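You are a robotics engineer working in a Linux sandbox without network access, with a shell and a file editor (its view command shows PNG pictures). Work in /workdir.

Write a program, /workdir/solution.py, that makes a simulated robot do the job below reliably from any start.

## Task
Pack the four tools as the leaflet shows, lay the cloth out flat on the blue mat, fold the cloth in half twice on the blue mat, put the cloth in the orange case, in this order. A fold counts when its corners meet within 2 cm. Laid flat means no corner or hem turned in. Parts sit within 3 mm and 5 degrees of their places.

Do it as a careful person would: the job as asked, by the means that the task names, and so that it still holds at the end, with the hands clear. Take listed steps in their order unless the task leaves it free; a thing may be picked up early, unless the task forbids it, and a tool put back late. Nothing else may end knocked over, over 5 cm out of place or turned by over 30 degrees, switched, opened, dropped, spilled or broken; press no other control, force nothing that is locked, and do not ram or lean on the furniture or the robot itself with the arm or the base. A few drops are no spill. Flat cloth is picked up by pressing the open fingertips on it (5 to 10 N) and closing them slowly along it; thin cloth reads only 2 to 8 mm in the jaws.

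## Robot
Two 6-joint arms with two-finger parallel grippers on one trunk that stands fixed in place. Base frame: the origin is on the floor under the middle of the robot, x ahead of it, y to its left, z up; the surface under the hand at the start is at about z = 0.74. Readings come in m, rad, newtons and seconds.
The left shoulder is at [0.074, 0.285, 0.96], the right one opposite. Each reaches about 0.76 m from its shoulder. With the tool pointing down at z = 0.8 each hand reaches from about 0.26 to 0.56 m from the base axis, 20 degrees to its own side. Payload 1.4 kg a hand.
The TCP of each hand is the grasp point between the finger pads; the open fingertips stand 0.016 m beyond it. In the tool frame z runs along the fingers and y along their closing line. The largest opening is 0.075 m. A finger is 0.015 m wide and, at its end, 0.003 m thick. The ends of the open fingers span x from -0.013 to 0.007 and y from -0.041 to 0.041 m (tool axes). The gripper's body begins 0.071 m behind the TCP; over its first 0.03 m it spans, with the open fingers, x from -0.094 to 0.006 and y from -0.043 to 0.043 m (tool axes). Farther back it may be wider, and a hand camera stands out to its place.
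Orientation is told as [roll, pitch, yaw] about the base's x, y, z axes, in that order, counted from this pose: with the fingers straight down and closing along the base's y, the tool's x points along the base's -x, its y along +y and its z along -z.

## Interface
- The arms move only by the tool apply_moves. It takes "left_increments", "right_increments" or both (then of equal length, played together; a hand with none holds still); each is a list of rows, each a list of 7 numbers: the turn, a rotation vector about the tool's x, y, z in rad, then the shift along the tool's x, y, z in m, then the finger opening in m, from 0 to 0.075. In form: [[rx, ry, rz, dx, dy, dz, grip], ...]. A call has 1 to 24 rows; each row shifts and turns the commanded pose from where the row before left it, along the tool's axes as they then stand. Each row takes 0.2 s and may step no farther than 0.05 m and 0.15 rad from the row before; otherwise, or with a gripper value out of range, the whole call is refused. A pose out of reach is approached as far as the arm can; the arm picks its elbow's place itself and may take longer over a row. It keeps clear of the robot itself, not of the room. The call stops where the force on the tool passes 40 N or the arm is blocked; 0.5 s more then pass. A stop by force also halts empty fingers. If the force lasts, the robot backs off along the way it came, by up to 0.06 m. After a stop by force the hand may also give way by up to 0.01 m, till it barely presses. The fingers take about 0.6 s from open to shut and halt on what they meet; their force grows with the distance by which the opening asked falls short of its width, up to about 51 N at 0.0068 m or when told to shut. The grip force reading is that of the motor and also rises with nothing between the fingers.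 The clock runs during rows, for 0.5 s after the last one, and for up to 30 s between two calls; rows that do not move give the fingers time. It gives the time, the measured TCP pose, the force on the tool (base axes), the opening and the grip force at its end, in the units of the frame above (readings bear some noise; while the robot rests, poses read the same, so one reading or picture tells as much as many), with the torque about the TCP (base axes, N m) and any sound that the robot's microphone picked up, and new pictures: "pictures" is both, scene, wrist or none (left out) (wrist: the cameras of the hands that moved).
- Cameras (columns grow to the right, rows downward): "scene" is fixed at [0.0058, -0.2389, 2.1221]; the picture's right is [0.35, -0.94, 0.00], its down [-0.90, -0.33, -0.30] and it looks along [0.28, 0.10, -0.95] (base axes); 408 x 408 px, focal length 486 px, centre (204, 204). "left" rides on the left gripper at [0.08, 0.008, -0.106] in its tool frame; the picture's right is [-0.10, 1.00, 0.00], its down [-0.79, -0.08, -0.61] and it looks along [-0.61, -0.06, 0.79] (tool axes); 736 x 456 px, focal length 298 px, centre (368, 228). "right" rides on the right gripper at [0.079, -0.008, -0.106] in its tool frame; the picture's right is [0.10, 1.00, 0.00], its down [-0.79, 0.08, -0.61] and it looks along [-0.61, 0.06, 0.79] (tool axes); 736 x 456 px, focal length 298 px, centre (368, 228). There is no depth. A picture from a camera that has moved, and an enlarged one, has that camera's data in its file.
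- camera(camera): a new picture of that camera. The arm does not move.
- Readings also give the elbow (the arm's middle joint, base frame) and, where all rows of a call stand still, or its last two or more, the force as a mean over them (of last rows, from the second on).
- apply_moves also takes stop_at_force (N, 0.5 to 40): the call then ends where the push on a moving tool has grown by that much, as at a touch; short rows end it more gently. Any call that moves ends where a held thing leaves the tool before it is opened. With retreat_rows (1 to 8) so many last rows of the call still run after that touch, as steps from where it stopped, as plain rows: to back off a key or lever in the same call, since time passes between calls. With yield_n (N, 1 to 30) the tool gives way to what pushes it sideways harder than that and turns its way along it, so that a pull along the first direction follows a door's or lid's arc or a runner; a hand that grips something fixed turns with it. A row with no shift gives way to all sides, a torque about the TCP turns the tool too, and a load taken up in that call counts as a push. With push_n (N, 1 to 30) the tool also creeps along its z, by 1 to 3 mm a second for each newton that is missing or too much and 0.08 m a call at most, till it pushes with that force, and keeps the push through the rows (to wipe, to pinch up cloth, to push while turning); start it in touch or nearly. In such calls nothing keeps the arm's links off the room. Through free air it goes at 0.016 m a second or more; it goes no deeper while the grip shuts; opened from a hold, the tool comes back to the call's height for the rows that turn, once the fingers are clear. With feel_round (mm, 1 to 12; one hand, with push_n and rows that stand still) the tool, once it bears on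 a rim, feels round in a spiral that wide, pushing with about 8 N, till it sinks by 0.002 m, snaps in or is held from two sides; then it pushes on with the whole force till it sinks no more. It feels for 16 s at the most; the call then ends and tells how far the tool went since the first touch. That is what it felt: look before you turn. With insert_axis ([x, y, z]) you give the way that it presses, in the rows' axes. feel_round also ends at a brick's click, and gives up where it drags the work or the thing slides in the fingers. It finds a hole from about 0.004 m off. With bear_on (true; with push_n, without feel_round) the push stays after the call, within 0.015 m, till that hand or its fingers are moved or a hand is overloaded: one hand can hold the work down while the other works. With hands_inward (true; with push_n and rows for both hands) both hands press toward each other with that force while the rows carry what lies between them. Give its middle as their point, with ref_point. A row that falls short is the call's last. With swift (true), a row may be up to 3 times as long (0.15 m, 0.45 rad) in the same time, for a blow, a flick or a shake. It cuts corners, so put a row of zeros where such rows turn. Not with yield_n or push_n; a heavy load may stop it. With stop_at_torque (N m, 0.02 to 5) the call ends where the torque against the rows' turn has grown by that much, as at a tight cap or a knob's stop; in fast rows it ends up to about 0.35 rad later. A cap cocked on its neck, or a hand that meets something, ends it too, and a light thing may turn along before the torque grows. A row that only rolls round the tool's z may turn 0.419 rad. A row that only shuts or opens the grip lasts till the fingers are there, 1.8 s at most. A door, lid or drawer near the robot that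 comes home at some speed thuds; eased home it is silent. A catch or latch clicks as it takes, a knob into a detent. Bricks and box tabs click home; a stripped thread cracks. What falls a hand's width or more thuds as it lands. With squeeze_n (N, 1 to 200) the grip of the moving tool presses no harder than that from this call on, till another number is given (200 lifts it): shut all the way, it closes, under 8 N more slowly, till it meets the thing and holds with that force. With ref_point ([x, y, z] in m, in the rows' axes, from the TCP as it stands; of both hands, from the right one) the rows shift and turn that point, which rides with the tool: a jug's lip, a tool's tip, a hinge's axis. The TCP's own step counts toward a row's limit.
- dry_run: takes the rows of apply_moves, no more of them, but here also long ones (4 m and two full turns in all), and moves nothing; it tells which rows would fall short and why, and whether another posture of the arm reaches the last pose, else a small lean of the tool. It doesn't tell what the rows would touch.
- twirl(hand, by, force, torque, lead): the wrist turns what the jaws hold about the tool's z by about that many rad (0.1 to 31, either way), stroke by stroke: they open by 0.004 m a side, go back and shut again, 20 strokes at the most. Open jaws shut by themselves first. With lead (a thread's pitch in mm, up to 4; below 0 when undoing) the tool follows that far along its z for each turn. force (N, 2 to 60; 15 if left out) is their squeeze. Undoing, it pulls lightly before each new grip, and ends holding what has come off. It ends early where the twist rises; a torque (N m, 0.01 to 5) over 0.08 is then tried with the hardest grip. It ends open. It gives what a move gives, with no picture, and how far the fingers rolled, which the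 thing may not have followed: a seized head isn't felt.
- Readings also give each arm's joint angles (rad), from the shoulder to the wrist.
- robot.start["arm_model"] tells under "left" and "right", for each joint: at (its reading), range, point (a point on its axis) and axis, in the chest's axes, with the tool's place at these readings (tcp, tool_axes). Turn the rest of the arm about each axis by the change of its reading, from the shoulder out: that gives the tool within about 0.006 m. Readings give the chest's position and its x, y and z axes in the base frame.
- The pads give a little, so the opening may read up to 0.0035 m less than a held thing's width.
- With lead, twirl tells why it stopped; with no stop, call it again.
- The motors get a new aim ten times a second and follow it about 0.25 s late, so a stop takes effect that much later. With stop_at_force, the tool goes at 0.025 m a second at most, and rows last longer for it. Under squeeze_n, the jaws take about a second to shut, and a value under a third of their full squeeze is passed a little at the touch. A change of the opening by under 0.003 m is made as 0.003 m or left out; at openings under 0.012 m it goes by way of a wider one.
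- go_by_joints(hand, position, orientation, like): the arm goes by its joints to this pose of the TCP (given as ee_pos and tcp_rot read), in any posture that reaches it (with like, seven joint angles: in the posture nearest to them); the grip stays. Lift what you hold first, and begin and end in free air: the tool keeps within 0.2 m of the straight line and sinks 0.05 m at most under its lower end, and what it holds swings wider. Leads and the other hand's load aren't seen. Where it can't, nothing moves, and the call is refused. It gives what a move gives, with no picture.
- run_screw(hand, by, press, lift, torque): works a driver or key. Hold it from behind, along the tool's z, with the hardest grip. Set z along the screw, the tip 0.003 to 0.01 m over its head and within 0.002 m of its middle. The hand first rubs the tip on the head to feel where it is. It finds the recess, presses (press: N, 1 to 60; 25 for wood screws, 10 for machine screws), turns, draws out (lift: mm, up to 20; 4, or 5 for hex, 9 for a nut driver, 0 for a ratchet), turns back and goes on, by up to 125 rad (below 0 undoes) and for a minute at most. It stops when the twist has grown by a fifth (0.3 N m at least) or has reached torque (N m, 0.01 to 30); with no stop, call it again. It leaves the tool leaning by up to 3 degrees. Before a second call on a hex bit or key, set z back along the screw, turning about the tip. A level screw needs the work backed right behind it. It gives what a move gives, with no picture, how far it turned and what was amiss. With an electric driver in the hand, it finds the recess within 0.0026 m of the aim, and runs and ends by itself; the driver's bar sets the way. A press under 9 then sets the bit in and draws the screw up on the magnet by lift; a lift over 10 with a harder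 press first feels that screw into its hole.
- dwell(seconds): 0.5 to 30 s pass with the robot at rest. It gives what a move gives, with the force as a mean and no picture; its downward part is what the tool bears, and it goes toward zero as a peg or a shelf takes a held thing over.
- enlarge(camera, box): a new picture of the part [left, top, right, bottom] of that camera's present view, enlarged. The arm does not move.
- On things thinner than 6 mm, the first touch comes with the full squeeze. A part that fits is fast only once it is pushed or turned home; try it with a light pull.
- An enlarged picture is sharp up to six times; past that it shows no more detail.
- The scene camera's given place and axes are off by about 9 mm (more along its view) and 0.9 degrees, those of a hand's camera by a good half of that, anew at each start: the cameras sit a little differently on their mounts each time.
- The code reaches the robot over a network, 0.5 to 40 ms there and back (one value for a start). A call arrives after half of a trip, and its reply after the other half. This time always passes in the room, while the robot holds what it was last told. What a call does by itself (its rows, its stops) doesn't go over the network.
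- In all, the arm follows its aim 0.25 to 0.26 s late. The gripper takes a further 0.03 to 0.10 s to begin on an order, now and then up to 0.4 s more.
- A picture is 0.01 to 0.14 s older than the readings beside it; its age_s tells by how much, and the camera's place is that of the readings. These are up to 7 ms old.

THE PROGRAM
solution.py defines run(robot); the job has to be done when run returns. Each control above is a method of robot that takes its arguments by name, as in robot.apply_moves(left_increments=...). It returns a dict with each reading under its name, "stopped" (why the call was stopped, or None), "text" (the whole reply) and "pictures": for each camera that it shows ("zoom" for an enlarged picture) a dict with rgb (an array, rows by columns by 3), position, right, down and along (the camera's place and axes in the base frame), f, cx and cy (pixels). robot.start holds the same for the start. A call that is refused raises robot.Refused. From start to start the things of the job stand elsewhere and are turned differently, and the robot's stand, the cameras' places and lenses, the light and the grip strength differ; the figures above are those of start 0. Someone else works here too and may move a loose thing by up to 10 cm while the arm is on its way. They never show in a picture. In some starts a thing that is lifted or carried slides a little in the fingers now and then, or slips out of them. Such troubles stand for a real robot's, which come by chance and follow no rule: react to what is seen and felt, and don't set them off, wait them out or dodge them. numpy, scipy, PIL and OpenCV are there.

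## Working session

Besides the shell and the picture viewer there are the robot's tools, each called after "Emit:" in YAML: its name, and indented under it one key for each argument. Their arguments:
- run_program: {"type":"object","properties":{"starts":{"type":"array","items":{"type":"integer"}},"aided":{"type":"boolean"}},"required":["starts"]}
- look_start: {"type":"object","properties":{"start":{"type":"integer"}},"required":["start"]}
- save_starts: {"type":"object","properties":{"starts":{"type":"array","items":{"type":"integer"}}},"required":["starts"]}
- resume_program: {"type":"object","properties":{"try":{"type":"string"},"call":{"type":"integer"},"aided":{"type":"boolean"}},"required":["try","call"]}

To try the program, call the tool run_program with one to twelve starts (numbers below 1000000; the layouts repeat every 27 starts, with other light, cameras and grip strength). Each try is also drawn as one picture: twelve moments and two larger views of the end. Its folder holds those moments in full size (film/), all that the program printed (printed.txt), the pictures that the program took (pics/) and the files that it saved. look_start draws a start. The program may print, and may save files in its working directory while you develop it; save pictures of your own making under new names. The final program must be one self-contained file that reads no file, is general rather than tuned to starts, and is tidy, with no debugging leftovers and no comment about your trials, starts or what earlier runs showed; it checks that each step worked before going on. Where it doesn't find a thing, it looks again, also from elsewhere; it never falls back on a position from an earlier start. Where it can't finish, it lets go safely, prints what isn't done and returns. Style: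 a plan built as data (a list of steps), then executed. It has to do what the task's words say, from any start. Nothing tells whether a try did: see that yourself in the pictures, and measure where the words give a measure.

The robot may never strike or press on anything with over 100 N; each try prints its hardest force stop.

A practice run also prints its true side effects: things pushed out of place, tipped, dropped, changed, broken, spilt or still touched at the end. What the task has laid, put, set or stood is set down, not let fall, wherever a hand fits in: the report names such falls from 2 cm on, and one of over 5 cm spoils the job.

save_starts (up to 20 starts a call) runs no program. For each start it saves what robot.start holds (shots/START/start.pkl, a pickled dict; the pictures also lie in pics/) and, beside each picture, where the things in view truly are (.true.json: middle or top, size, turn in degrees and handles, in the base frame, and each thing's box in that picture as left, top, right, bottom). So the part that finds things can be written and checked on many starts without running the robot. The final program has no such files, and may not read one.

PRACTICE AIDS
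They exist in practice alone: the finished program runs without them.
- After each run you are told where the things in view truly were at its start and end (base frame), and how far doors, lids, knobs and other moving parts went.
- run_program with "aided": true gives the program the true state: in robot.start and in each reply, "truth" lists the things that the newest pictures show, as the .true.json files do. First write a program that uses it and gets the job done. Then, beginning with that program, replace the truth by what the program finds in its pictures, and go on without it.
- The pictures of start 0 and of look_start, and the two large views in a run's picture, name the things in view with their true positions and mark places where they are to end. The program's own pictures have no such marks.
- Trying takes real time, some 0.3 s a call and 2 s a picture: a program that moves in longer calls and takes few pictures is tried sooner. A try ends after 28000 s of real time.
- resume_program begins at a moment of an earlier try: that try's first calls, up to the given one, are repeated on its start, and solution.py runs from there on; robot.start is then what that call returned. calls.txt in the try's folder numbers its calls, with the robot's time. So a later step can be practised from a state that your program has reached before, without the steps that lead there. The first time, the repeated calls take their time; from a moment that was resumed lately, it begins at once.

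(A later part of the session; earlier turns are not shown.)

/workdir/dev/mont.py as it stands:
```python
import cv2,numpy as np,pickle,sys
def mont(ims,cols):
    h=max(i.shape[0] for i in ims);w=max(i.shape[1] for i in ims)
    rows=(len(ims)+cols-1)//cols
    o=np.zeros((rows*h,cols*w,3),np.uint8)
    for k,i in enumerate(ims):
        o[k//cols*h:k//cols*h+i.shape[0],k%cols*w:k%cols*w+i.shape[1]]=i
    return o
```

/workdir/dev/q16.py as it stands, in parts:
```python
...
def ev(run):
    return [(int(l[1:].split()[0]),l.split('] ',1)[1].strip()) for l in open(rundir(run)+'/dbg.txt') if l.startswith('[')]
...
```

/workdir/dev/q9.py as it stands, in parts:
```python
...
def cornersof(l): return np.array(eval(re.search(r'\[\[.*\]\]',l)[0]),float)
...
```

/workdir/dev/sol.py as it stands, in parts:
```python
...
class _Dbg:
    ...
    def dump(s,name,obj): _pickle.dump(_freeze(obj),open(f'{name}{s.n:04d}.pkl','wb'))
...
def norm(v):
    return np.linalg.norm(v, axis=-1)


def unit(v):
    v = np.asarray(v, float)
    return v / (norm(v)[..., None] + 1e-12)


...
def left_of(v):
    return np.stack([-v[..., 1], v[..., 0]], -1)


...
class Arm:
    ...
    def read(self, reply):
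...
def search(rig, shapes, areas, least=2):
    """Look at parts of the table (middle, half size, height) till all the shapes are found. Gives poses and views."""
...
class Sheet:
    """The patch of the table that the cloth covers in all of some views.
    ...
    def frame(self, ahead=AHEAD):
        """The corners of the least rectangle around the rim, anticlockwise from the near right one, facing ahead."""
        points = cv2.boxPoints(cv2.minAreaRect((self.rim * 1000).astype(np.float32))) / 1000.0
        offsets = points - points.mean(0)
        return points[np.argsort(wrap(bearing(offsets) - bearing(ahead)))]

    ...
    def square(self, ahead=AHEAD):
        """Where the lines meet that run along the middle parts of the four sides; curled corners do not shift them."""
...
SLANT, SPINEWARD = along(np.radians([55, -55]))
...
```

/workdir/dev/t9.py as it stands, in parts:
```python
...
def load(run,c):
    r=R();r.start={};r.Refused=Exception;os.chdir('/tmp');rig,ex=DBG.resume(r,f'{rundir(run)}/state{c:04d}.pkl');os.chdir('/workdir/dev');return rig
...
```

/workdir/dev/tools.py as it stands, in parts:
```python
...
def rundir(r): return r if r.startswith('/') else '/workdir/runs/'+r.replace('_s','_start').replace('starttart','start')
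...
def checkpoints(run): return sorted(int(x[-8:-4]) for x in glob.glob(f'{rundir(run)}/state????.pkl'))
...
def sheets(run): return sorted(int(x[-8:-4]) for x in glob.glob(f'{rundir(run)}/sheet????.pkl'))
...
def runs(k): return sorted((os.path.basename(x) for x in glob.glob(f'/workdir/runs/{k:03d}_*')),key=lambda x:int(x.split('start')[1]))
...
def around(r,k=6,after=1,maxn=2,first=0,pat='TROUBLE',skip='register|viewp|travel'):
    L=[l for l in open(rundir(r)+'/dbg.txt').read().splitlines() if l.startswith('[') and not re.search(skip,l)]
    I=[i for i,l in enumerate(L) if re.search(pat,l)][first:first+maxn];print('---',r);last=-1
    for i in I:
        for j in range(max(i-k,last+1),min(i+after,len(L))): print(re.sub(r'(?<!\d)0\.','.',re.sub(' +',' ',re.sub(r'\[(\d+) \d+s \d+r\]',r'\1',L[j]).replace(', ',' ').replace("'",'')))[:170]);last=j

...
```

View /workdir/dev/m1.png

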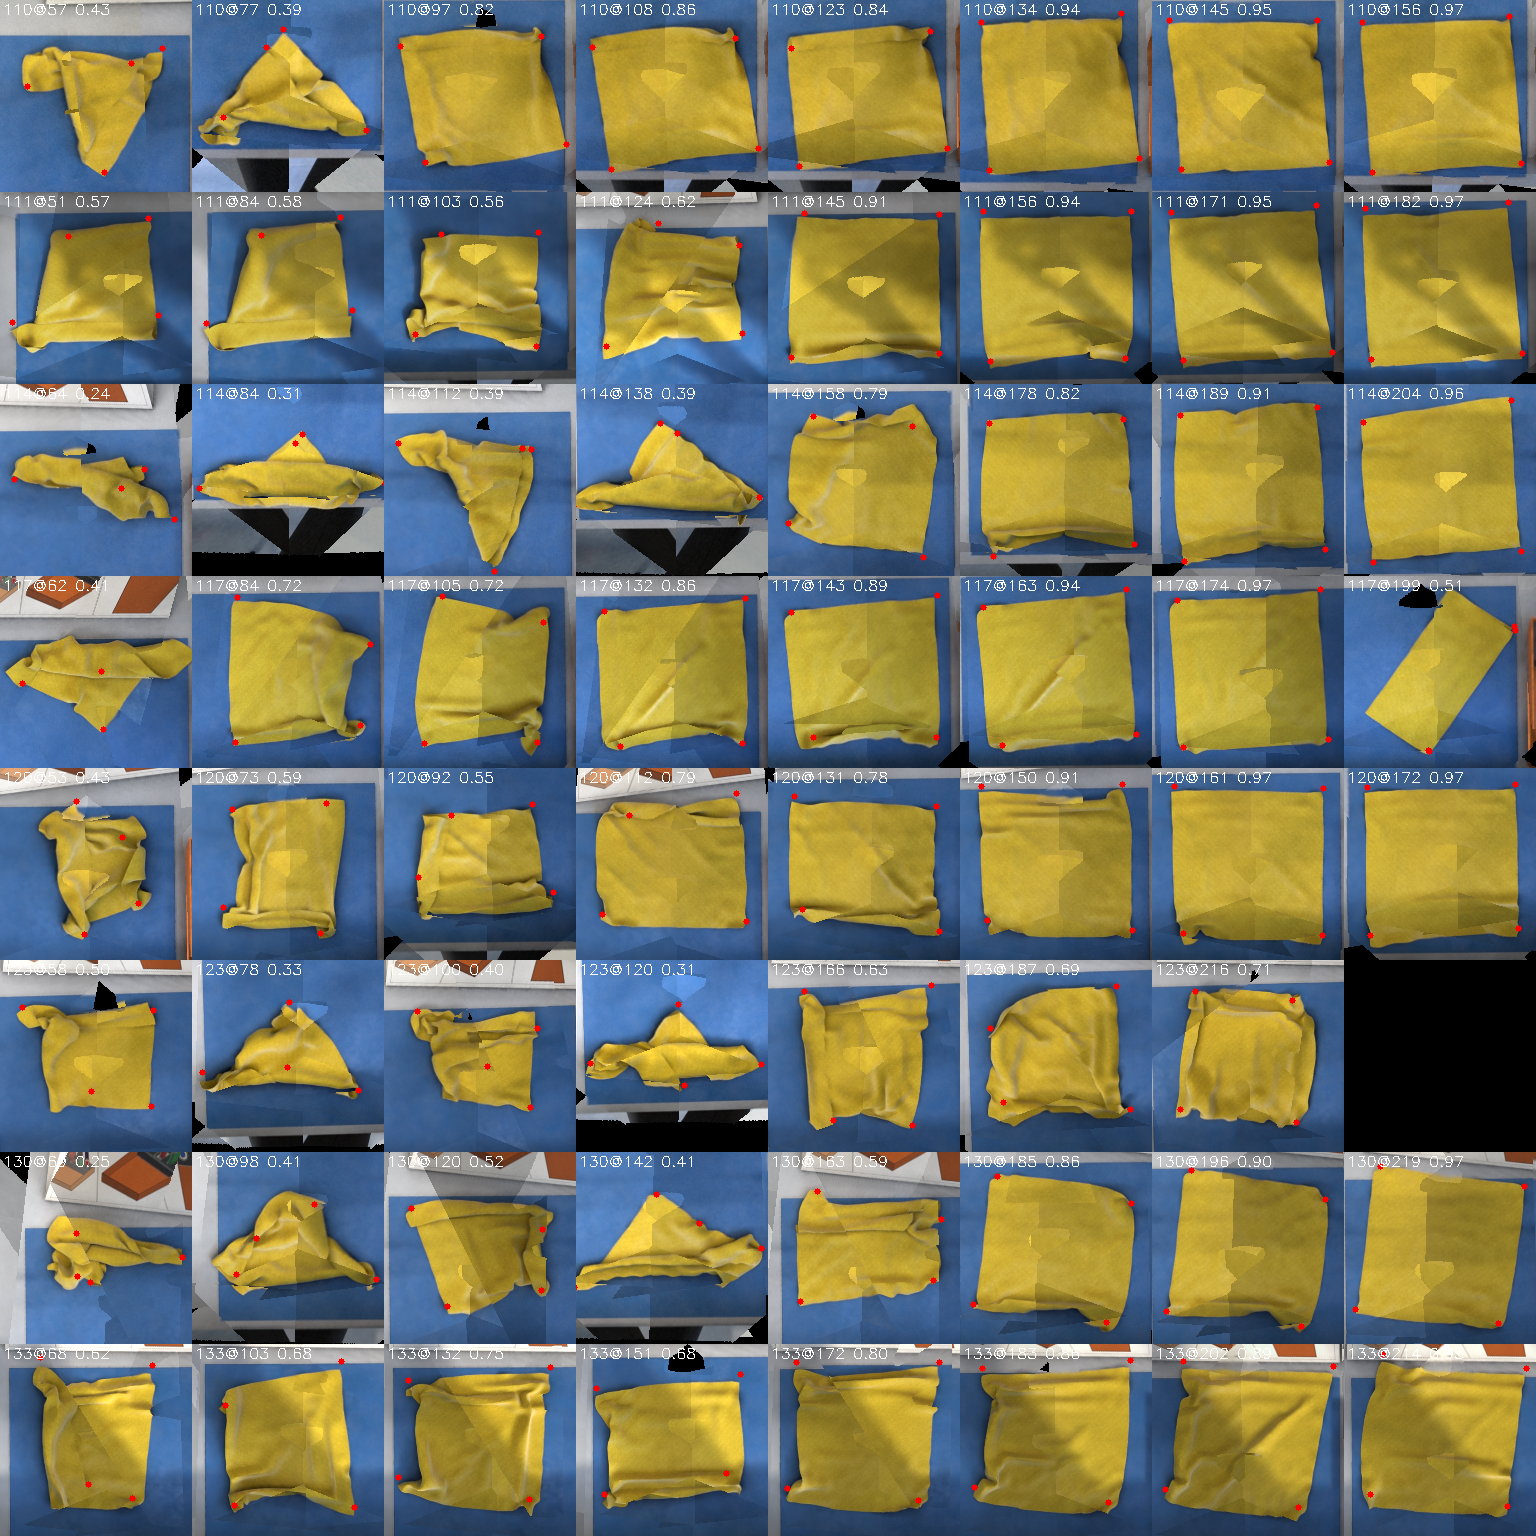

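```bash
cd /workdir/dev; python - <<'E'
from tools import *
for r in runs(58)+['056_start133']:
    L=open(rundir(r)+'/dbg.txt').read()
    if re.search('TROUBLE|!!',L): around(r,k=3,after=1,maxn=3,pat='TROUBLE|!!',skip='register|viewp|travel|checkp')
E
cat > q41.py <<'E'
from q16 import *
from tools import *
out=[]
for k in sys.argv[1:]:
  for r in runs(int(k)):
    E=ev(r);C=checkpoints(r)
    for n,l in E:
        if l.startswith(('cloth once','cloth twice')) and C:
            c=min(C,key=lambda c:abs(c-n-0.5))
            if abs(c-n)>2: continue
            s=[x for x in sheets(r) if x<=c][-1];d=pickle.load(open(f'{rundir(r)}/sheet{s:04d}.pkl','rb'))
            out.append(dict(run=r,c=c,kind=l[6:10],C=cornersof(l),rim=d['rim']))
pickle.dump(out,open('folds.pkl','wb'));print(len(out))
E
python q41.py 48 49 50 51 52 53 54 55 56 58
```

```text
--- 058_start111
36 apex .292 [.534 .047] .0
36 plan [[-210.0 -16.0]] .0 .21
38 trimmed .99
38 TROUBLE a pose is out of the right arms reach [lay:2332 open_crumple:2175 take_cloth:1926 press_down:1896 trace:802]
51 edge [[.298 .324] [.288 .027]] False -1.0
51 plan [[-92.0 2.0] [87.0 2.0]] .0 .0
54 trimmed .982
55 !! left hand out of reach approached as far as the arm can: row 2 (row 2: the arm would meet the other arm; short by .006 m and .0 rad)
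57 PINCH .042 {left: (.0 [-92.0 2.0] [.307 .264]) right: (.0 [87.0 2.0] [.318 .042])}
57 plan [[-92.0 2.0] [87.0 2.0]] .0 .0
62 trimmed .992
63 !! left hand out of reach approached as far as the arm can: row 2 (row 2: the arm would meet the other arm; short by .009 m and .0 rad)
--- 058_start114
41 trimmed .969
42 pressed 18.0 {right: [-3.0 1.0 -.0]}
43 shut {right: (.0014 [5.0 2.0 -.0])}
44 !! STOP stopped in row 6 (right hand): the held thing left the tool; the commanded pose is now the measured one
87 trimmed .889
88 pressed 18.0 {right: [-1.0 -1.0 -1.0] left: [7.0 -2.0 1.0]}
89 shut {right: (.0 [5.0 3.0 -1.0]) left: (.0019 [-1.0 12.0 1.0])}
90 !! STOP stopped in row 5 (right hand): the held thing left the tool; the commanded pose is now the measured one
--- 058_start117
143 plan [[-68.0 -.0]] .62 2.63
143 iron [ .22 -.07] right True
145 pressed 6.0 {right: [-.0 -3.0 3.0]}
146 !! right hand out of reach approached as far as the arm can: row 8 (row 8: the arm would meet the robots body; short by .005 m and .0 rad)
--- 058_start120
252 scoop [. . .] .0
254 trimmed .983
255 pressed 2.5 {right: [2.0 -3.0 -1.0]}
256 !! STOP stopped in row 6 (right hand): the force on the tool passed its limit at 40 N (the readings are from after the stop); the commanded pose is now the measured o
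--- 058_start121
125 trimmed .982
126 pressed 18.0 {right: [-2.0 -3.0 -2.0] left: [-4.0 -2.0 -1.0]}
127 shut {right: (.0078 [11.0 -2.0 -2.0]) left: (.0 [4.0 -1.0 -1.0])}
128 !! STOP stopped in row 6 (left hand): the held thing left the tool; the commanded pose is now the measured one
236 beneath .69 [.0017 .0008]
236 cloth pinched [[483 -78 746] [508 -82 743] [243 52 743] [275 74 744]] .42 .785
237 variant R
238 TROUBLE Trouble(the cloth slipped out of the fingers) [fold_again:2498 lay_doubled:2699 lay_out:1970 carry_cloth:1940]
238 cloth failed [[239 81 791] [389 183 743] [338 119 743] [239 81 811]] .13 .946
239 !! STOP stopped in row 10 (right hand): the held thing left the tool; the commanded pose is now the measured one
--- 058_start123
190 trimmed .999
191 pressed 18.0 {right: [2.0 -2.0 -1.0] left: [-3.0 4.0 -2.0]}
192 shut {right: (.0017 [-8.0 -10.0 -1.0]) left: (.0 [-6.0 -7.0 -3.0])}
193 !! STOP stopped in row 8 (left hand): the held thing left the tool; the commanded pose is now the measured one
--- 058_start125
10 trimmed .996
11 pressed 10.0 {left: [.0 1.0 -.0]}
12 shut {left: (.0 [2.0 .0 -.0])}
13 !! STOP stopped in row 4 (left hand): the held thing left the tool; the commanded pose is now the measured one
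29 trimmed .986
30 pressed 18.0 {right: [2.0 -5.0 1.0]}
31 shut {right: (.0049 [1.0 -1.0 1.0])}
32 !! STOP stopped in row 5 (right hand): the held thing left the tool; the commanded pose is now the measured one
--- 058_start129
22 trimmed .996
23 pressed 18.0 {right: [-.0 -.0 1.0]}
24 shut {right: (.0 [-5.0 7.0 1.0])}
25 !! STOP stopped in row 6 (right hand): the held thing left the tool; the commanded pose is now the measured one
131 plan [[185.0 -9.0] [3.0 30.0]] .0 .92
134 trimmed .999
135 pressed 18.0 {left: [-8.0 6.0 -1.0] right: [-2.0 -1.0 -1.0]}
136 !! left hand out of reach approached as far as the arm can: row 4 (row 4: the arm would meet the robots body; short by .005 m and .0 rad) STOP stopped in row 5 (right
137 !! left hand out of reach approached as far as the arm can: row 3 (row 3: the arm would meet the robots body; short by .01 m and .035 rad)
--- 058_start130
21 trimmed 1.105
22 pressed 18.0 {right: [-2.0 -7.0 -3.0]}
23 shut {right: (.0018 [-4.0 -.0 -4.0])}
24 !! STOP stopped in row 7 (right hand): the held thing left the tool; the commanded pose is now the measured one
43 trimmed 1.144
44 pressed 18.0 {right: [-.0 -2.0 -1.0]}
45 shut {right: (.0 [8.0 1.0 -1.0])}
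46 !! STOP stopped in row 5 (right hand): the held thing left the tool; the commanded pose is now the measured one
69 edge [[.431 .03] [.5 -.204]] False -1.0
69 plan [[-73.0 5.0] [123.0 3.0]] .42 1.23
73 trimmed .88
74 !! left hand out of reach approached as far as the arm can: row 2 (row 2: the arm would meet the other arm; short by .009 m and .0 rad) right hand out of reach approac
--- 058_start133
10 trimmed 1.0
11 pressed 10.0 {left: [-1.0 .0 -1.0]}
12 shut {left: (.0007 [-.0 -1.0 -1.0])}
13 !! STOP stopped in row 4 (left hand): the held thing left the tool; the commanded pose is now the measured one
17 trimmed .99
18 pressed 18.0 {left: [-3.0 1.0 -2.0]}
19 shut {left: (.0 [-1.0 -.0 -2.0])}
20 !! STOP stopped in row 5 (left hand): the held thing left the tool; the commanded pose is now the measured one
72 trimmed .997
73 pressed 18.0 {left: [-2.0 3.0 -2.0] right: [-3.0 -1.0 -3.0]}
74 shut {left: (.0 [-1.0 -5.0 -3.0]) right: (.0059 [1.0 -9.0 -3.0])}
75 !! STOP stopped in row 7 (left hand): the held thing left the tool; the commanded pose is now the measured one
--- 056_start133
63 trimmed .981
64 pressed 18.0 {left: [-3.0 2.0 -3.0] right: [-3.0 -2.0 .0]}
65 shut {left: (.0017 [-12.0 12.0 -3.0]) right: (.005 [-9.0 5.0 .0])}
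66 !! STOP stopped in row 6 (right hand): the held thing left the tool; the commanded pose is now the measured one
235 trimmed .994
236 pressed 18.0 {left: [1.0 4.0 -1.0]}
237 shut {left: (.0056 [-.0 2.0 -2.0])}
238 !! STOP stopped in row 5 (left hand): the held thing left the tool; the commanded pose is now the measured one
247 cloth drawn [[436 89 757] [429 222 776] [437 109 743] [462 6 745]] .28 .792
251 plan [[69.0 10.0]] .0 .03
253 trimmed .926
253 TROUBLE a pose is out of the right arms reach [lay:2334 open_crumple:2166 take_cloth:1924 press_down:1894 trace:802]
66
```

```bash
cd /workdir/dev; cat > q42.py <<'E'
from tools import *
import sol as S
F=pickle.load(open('folds.pkl','rb'))
def chords(rim,way,offs):
    u=rim@way;v=rim@left_of(way);o=[]
    for t in offs:
        k=np.flatnonzero((u-t)*(np.roll(u,-1)-t)<=0);o.append(np.ptp(v[k]) if len(k) else 0)
    return np.array(o)*1000
for kind in ('once','twic'):
  rows=[]
  for f in F:
    if f['kind']!=kind: continue
    s=S.Sheet.__new__(S.Sheet);s.rim=rim=f['rim'];C=f['C'][:,:2];a=cv2.contourArea((rim*1000).astype(np.float32))/308**2
    ahead=SLANT if kind=='once' else SPINEWARD;fr=s.frame(ahead);way=unit(fr[1]-fr[0]);u=rim@way;v=rim@left_of(way)
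    if kind=='once': g=min(max(norm(C[0]-C[j]),norm(C[[k for k in(1,2,3) if k!=j][0]]-C[[k for k in(1,2,3) if k!=j][1]])) for j in(1,2,3))
    else: g=max(norm(a_-b) for a_ in C for b in C)
    W=chords(rim,way,u.min()+np.array([0.02,0.035,0.05,0.075]));L=chords(rim,left_of(way),np.r_[v.min()+np.array([0.015,0.04]),v.mean(),v.max()-np.array([0.04,0.015])])
    try: q=s.square(ahead);b=np.array([norm(rim-c).min() for c in q])*1000
    except: b=np.zeros(4)
    rows.append((g,f"{f['run'][1:3]} {f['run'][-3:]} g{g:3.0f} a{a:.3f} fr {norm(fr[1]-fr[0])*1000:.0f} {norm(fr[2]-fr[1])*1000:.0f} W{W.round().astype(int)} L{L.round().astype(int)} b{b.round().astype(int)}"))
  print(kind);print('\n'.join(x for g,x in sorted(rows)))
E
python q42.py
```

```text
once
56 123 g  3 a0.509 fr 158 319 W[315 316 315 315] L[156 157 153 151 151] b[4 2 1 5]
58 130 g  4 a0.508 fr 160 319 W[314 314 313 312] L[145 157 155 152 152] b[9 7 2 3]
58 110 g  4 a0.500 fr 157 316 W[315 312 314 314] L[153 155 151 149 144] b[7 2 3 5]
48 129 g  4 a0.503 fr 158 316 W[310 313 313 312] L[154 156 152 148 146] b[6 2 3 8]
58 111 g  6 a0.498 fr 159 321 W[319 319 316 316] L[158 157 156 146 145] b[4 0 2 2]
48 110 g  6 a0.512 fr 158 318 W[317 318 316 316] L[156 156 153 154 155] b[7 1 1 6]
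58 129 g  7 a0.491 fr 155 320 W[314 314 314 314] L[155 153 148 146 143] b[4 0 1 7]
56 110 g  7 a0.494 fr 156 318 W[318 316 313 313] L[154 152 152 145 146] b[5 2 1 7]
58 120 g  7 a0.511 fr 158 320 W[317 316 316 317] L[152 157 154 151 150] b[10  1  2  6]
49 211 g  8 a0.492 fr 159 317 W[313 314 311 313] L[152 157 148 148 148] b[4 7 0 2]
58 125 g  8 a0.490 fr 156 317 W[316 315 315 314] L[149 154 153 140 138] b[ 6 10  4  2]
49 210 g  8 a0.502 fr 155 319 W[318 317 315 315] L[151 146 151 153 153] b[5 1 1 5]
58 117 g  8 a0.504 fr 162 317 W[316 315 314 312] L[161 147 152 152 153] b[6 1 1 6]
48 121 g  9 a0.505 fr 156 321 W[319 318 317 315] L[152 153 153 148 145] b[5 1 1 7]
56 111 g  9 a0.501 fr 162 318 W[315 312 315 315] L[157 158 159 149 148] b[7 1 4 4]
58 114 g  9 a0.487 fr 155 320 W[315 314 313 313] L[147 152 149 145 143] b[8 3 1 6]
48 125 g 10 a0.507 fr 158 320 W[318 315 315 314] L[154 156 153 153 153] b[12  2  1  3]
48 111 g 10 a0.498 fr 157 318 W[314 315 316 313] L[146 149 152 154 155] b[13  2  1  3]
49 208 g 10 a0.496 fr 155 317 W[316 316 315 314] L[147 147 152 147 147] b[9 8 1 4]
56 127 g 11 a0.485 fr 160 319 W[316 315 313 312] L[154 157 145 146 143] b[ 4  1  1 13]
56 117 g 13 a0.500 fr 161 323 W[322 320 318 317] L[155 143 156 152 150] b[15  1  2  6]
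56 129 g 13 a0.478 fr 161 319 W[313 317 315 314] L[159 140 145 142 144] b[5 0 1 7]
49 204 g 14 a0.498 fr 160 319 W[315 316 315 315] L[151 152 152 149 151] b[16  3  0  5]
49 202 g 16 a0.495 fr 161 330 W[305 322 321 319] L[146 146 148 143 140] b[16  1  2  8]
48 130 g 16 a0.497 fr 158 323 W[321 322 321 319] L[153 156 148 145 147] b[9 7 2 6]
48 117 g 17 a0.503 fr 155 319 W[316 315 317 317] L[152 152 152 150 143] b[ 3  4  1 16]
48 120 g 21 a0.492 fr 160 324 W[323 323 322 319] L[146 152 148 146 148] b[19  1  2  6]
56 130 g 22 a0.496 fr 158 316 W[305 312 310 310] L[137 156 155 146 146] b[12 11  5  8]
49 201 g 27 a0.502 fr 159 319 W[313 313 313 314] L[157 157 153 149 147] b[3 1 2 7]
56 114 g 27 a0.501 fr 158 316 W[311 311 311 313] L[156 157 153 149 147] b[4 4 3 7]
48 114 g 31 a0.506 fr 158 317 W[313 313 315 315] L[157 156 152 149 150] b[4 2 2 9]
49 205 g 35 a0.493 fr 161 320 W[318 316 317 313] L[157 147 150 146 143] b[8 1 2 8]
48 127 g 40 a0.496 fr 158 321 W[315 320 320 320] L[152 158 147 147 146] b[17  1  1  7]
58 121 g 42 a0.503 fr 158 319 W[312 313 312 311] L[156 156 153 151 155] b[6 4 2 5]
twic
58 114 g  4 a0.239 fr 156 156 W[154 154 153 152] L[147 148 149 148 146] b[2 4 4 5]
48 129 g  7 a0.237 fr 155 164 W[153 153 153 154] L[143 146 145 150 151] b[3 3 5 4]
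58 129 g 10 a0.241 fr 157 164 W[155 155 154 155] L[145 144 146 147 155] b[3 2 6 2]
56 129 g 11 a0.236 fr 156 172 W[148 150 151 151] L[147 151 149 141  24] b[6 9 7 5]
48 110 g 11 a0.240 fr 157 163 W[156 159 156 155] L[144 146 148 150 152] b[9 1 1 7]
56 123 g 13 a0.242 fr 152 161 W[160 159 158 155] L[149 148 146 150 142] b[ 8  2 11  1]
58 117 g 13 a0.237 fr 153 161 W[159 158 156 155] L[146 146 145 153 136] b[ 5  4 18  6]
58 111 g 13 a0.245 fr 166 156 W[156 155 154 151] L[148 150 152 165 157] b[ 4  3 17  4]
48 111 g 14 a0.238 fr 158 160 W[160 159 158 157] L[144 141 142 148 153] b[ 7  4 12  3]
56 110 g 14 a0.238 fr 151 157 W[156 155 155 154] L[150 150 149 145 145] b[4 5 6 5]
58 130 g 15 a0.240 fr 154 157 W[155 156 156 156] L[148 146 145 153 145] b[ 6  2 13  3]
48 121 g 18 a0.239 fr 156 162 W[160 161 160 158] L[141 142 143 150 150] b[ 7  2  2 12]
49 211 g 19 a0.224 fr 153 151 W[151 147 145 147] L[146 146 146 151 131] b[ 3  3 21  5]
49 210 g 19 a0.251 fr 157 166 W[165 163 161 159] L[147 148 150 151 153] b[8 2 4 5]
54 111 g 22 a0.243 fr 157 171 W[171 168 165 157] L[120 151 146 156 131] b[ 7  7 13 15]
56 130 g 25 a0.233 fr 156 154 W[153 152 151 149] L[149 150 148 155 153] b[4 2 6 4]
58 125 g 25 a0.235 fr 160 160 W[151 149 147 144] L[148 150 150 148 148] b[ 6  5 14  4]
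49 201 g 27 a0.225 fr 167 154 W[153 151 146 139] L[146 147 143 163 146] b[ 5  2 22  4]
56 127 g 30 a0.235 fr 154 158 W[152 156 156 155] L[138 143 147 153 143] b[ 4  4 22 10]
48 125 g 30 a0.239 fr 153 158 W[151 151 153 153] L[146 147 151 147 150] b[4 3 9 3]
49 205 g 31 a0.230 fr 152 154 W[151 149 149 147] L[148 149 152 151 143] b[ 3  5 10  2]
56 111 g 31 a0.239 fr 161 159 W[159 157 156 155] L[148 147 147 159 144] b[ 5  1 22  3]
56 117 g 32 a0.243 fr 156 164 W[163 164 162 158] L[140 154 145 153 137] b[11  9 16 10]
58 110 g 35 a0.251 fr 165 164 W[153 151 164 155] L[147 151 156 158 159] b[ 4  6  6 12]
49 208 g 35 a0.232 fr 156 154 W[149 146 147 149] L[153 152 147 152 138] b[ 2  8 17  1]
58 120 g 37 a0.258 fr 173 165 W[154 155 164 160] L[148 153 157 172 153] b[ 3  1 13 18]
56 114 g 38 a0.232 fr 155 165 W[164 160 154 150] L[142 150 146 129 139] b[13  8  1  3]
48 114 g 41 a0.241 fr 155 163 W[163 160 158 156] L[139 142 148 151 154] b[8 1 4 5]
49 202 g 57 a0.209 fr 150 152 W[147 145 147 145] L[125 147 140 133 122] b[ 6 13  4  2]
48 117 g 81 a0.244 fr 164 187 W[151 150 172 179] L[125 133 147 153  44] b[ 8  6  7 56]
48 120 g156 a0.307 fr 174 214 W[192 203 199 192] L[168 162 149 134  51] b[ 3 10 19 29]
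48 130 g230 a0.353 fr 195 239 W[ 76 110 172 235] L[158 155 185  82  52] b[43  7 24 41]
```

```bash
cd /workdir/dev; python - <<'E'
from q16 import *
for k in (48,49,56,58):
  for r in runs(k):
    E=ev(r)
    for i,(n,l) in enumerate(E):
        if not l.startswith('cloth flat'): continue
        F=cornersof(l);far=F[:,0]>F[:,0].mean();left=F[:,1]>F[:,1].mean();idx=lambda f,s:int(np.flatnonzero((far==f)&(left==s))[0])
        order=[idx(True,False),idx(False,False),idx(False,True),idx(True,True)]
        face='AB'[int(sum(F[i,0]*F[(i+1)%4,1]-F[i,1]*F[(i+1)%4,0] for i in range(4))>0)]
        H=next((x for _,x in E[i:] if x.startswith('cloth hung')),None);O=next((x for _,x in E[i:] if x.startswith(('cloth once','cloth failed'))),None)
        if not H or not O or 'failed' in O: continue
        H,O,G=cornersof(H)[order],cornersof(O)[order],F[order]
        for a,b in((0,1),(3,2)):
            d=O[a]-O[b];h=H[a]-H[b]
            if norm(d[:2])>12 or norm(h)>20: print(r[1:3],r[-3:],face,'corners',order[a],order[b],'flat z bottom,top',G[a,2]-743,G[b,2]-743,'| hung fwd %d side %d z'%(h[:2]@SLANT,h[:2]@left_of(SLANT)*(1 if a==0 else -1)),H[a,2]-743,H[b,2]-743,'| laid bottom short by %d side %d z'%(d[:2]@SLANT,d[:2]@left_of(SLANT)*(1 if a==0 else -1)),O[a,2]-743,O[b,2]-743)
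E
```

```text
48 114 A corners 3 2 flat z bottom,top 0.0 0.0 | hung fwd 2 side 8 z 46.0 40.0 | laid bottom short by 22 side 20 z 10.0 0.0
48 117 A corners 2 1 flat z bottom,top 8.0 0.0 | hung fwd 6 side -2 z 41.0 46.0 | laid bottom short by -13 side 9 z 0.0 6.0
48 120 A corners 0 1 flat z bottom,top 0.0 0.0 | hung fwd 5 side -14 z 41.0 42.0 | laid bottom short by 9 side -18 z 0.0 0.0
48 120 A corners 3 2 flat z bottom,top 0.0 0.0 | hung fwd 3 side 2 z 47.0 48.0 | laid bottom short by 3 side 12 z 0.0 0.0
48 127 A corners 0 1 flat z bottom,top 0.0 0.0 | hung fwd 1 side -1 z 40.0 42.0 | laid bottom short by 8 side -11 z 0.0 0.0
48 127 A corners 3 2 flat z bottom,top 0.0 0.0 | hung fwd 8 side 24 z 49.0 44.0 | laid bottom short by 23 side 32 z 10.0 0.0
48 130 A corners 3 0 flat z bottom,top 0.0 0.0 | hung fwd 3 side 10 z 43.0 41.0 | laid bottom short by 15 side -4 z 5.0 5.0
49 201 B corners 0 1 flat z bottom,top 2.0 12.0 | hung fwd 20 side -19 z 42.0 50.0 | laid bottom short by -14 side -22 z 0.0 16.0
49 202 A corners 3 0 flat z bottom,top 2.0 3.0 | hung fwd -14 side 14 z 48.0 57.0 | laid bottom short by -11 side 9 z 13.0 2.0
49 202 A corners 2 1 flat z bottom,top 0.0 0.0 | hung fwd 4 side -10 z 53.0 63.0 | laid bottom short by -14 side -5 z 12.0 1.0
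49 204 A corners 0 1 flat z bottom,top 0.0 0.0 | hung fwd 2 side -16 z 40.0 49.0 | laid bottom short by 7 side -12 z 0.0 0.0
49 205 B corners 1 0 flat z bottom,top 12.0 11.0 | hung fwd 24 side 23 z 56.0 40.0 | laid bottom short by 24 side 24 z 0.0 6.0
49 205 B corners 2 3 flat z bottom,top 0.0 11.0 | hung fwd 16 side -12 z 42.0 49.0 | laid bottom short by 0 side -11 z 0.0 12.0
49 208 B corners 0 3 flat z bottom,top 1.0 12.0 | hung fwd 18 side -10 z 41.0 43.0 | laid bottom short by 0 side -9 z 0.0 11.0
49 210 B corners 3 0 flat z bottom,top 10.0 0.0 | hung fwd 19 side 13 z 43.0 37.0 | laid bottom short by 0 side 6 z 0.0 0.0
56 111 B corners 2 1 flat z bottom,top 0.0 5.0 | hung fwd 21 side -5 z 37.0 41.0 | laid bottom short by -2 side -8 z 1.0 15.0
56 114 A corners 3 2 flat z bottom,top 0.0 0.0 | hung fwd 0 side 7 z 51.0 40.0 | laid bottom short by 23 side 14 z 11.0 1.0
56 117 A corners 0 1 flat z bottom,top 6.0 0.0 | hung fwd 18 side 0 z 43.0 39.0 | laid bottom short by 10 side -6 z 0.0 0.0
56 127 B corners 3 2 flat z bottom,top 3.0 4.0 | hung fwd 25 side 0 z 40.0 36.0 | laid bottom short by 9 side 0 z 0.0 0.0
56 129 A corners 2 1 flat z bottom,top 0.0 2.0 | hung fwd 1 side -2 z 44.0 44.0 | laid bottom short by 12 side -4 z 6.0 2.0
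56 130 A corners 3 0 flat z bottom,top 0.0 0.0 | hung fwd 0 side 3 z 48.0 43.0 | laid bottom short by 21 side 5 z 15.0 13.0
58 117 B corners 1 2 flat z bottom,top 14.0 0.0 | hung fwd 17 side 8 z 48.0 41.0 | laid bottom short by -2 side 0 z 0.0 1.0
58 121 B corners 2 3 flat z bottom,top 0.0 0.0 | hung fwd 11 side -16 z 46.0 74.0 | laid bottom short by -40 side -10 z 0.0 1.0
58 130 B corners 2 1 flat z bottom,top 12.0 12.0 | hung fwd 24 side -2 z 47.0 42.0 | laid bottom short by 2 side -3 z 0.0 14.0
```

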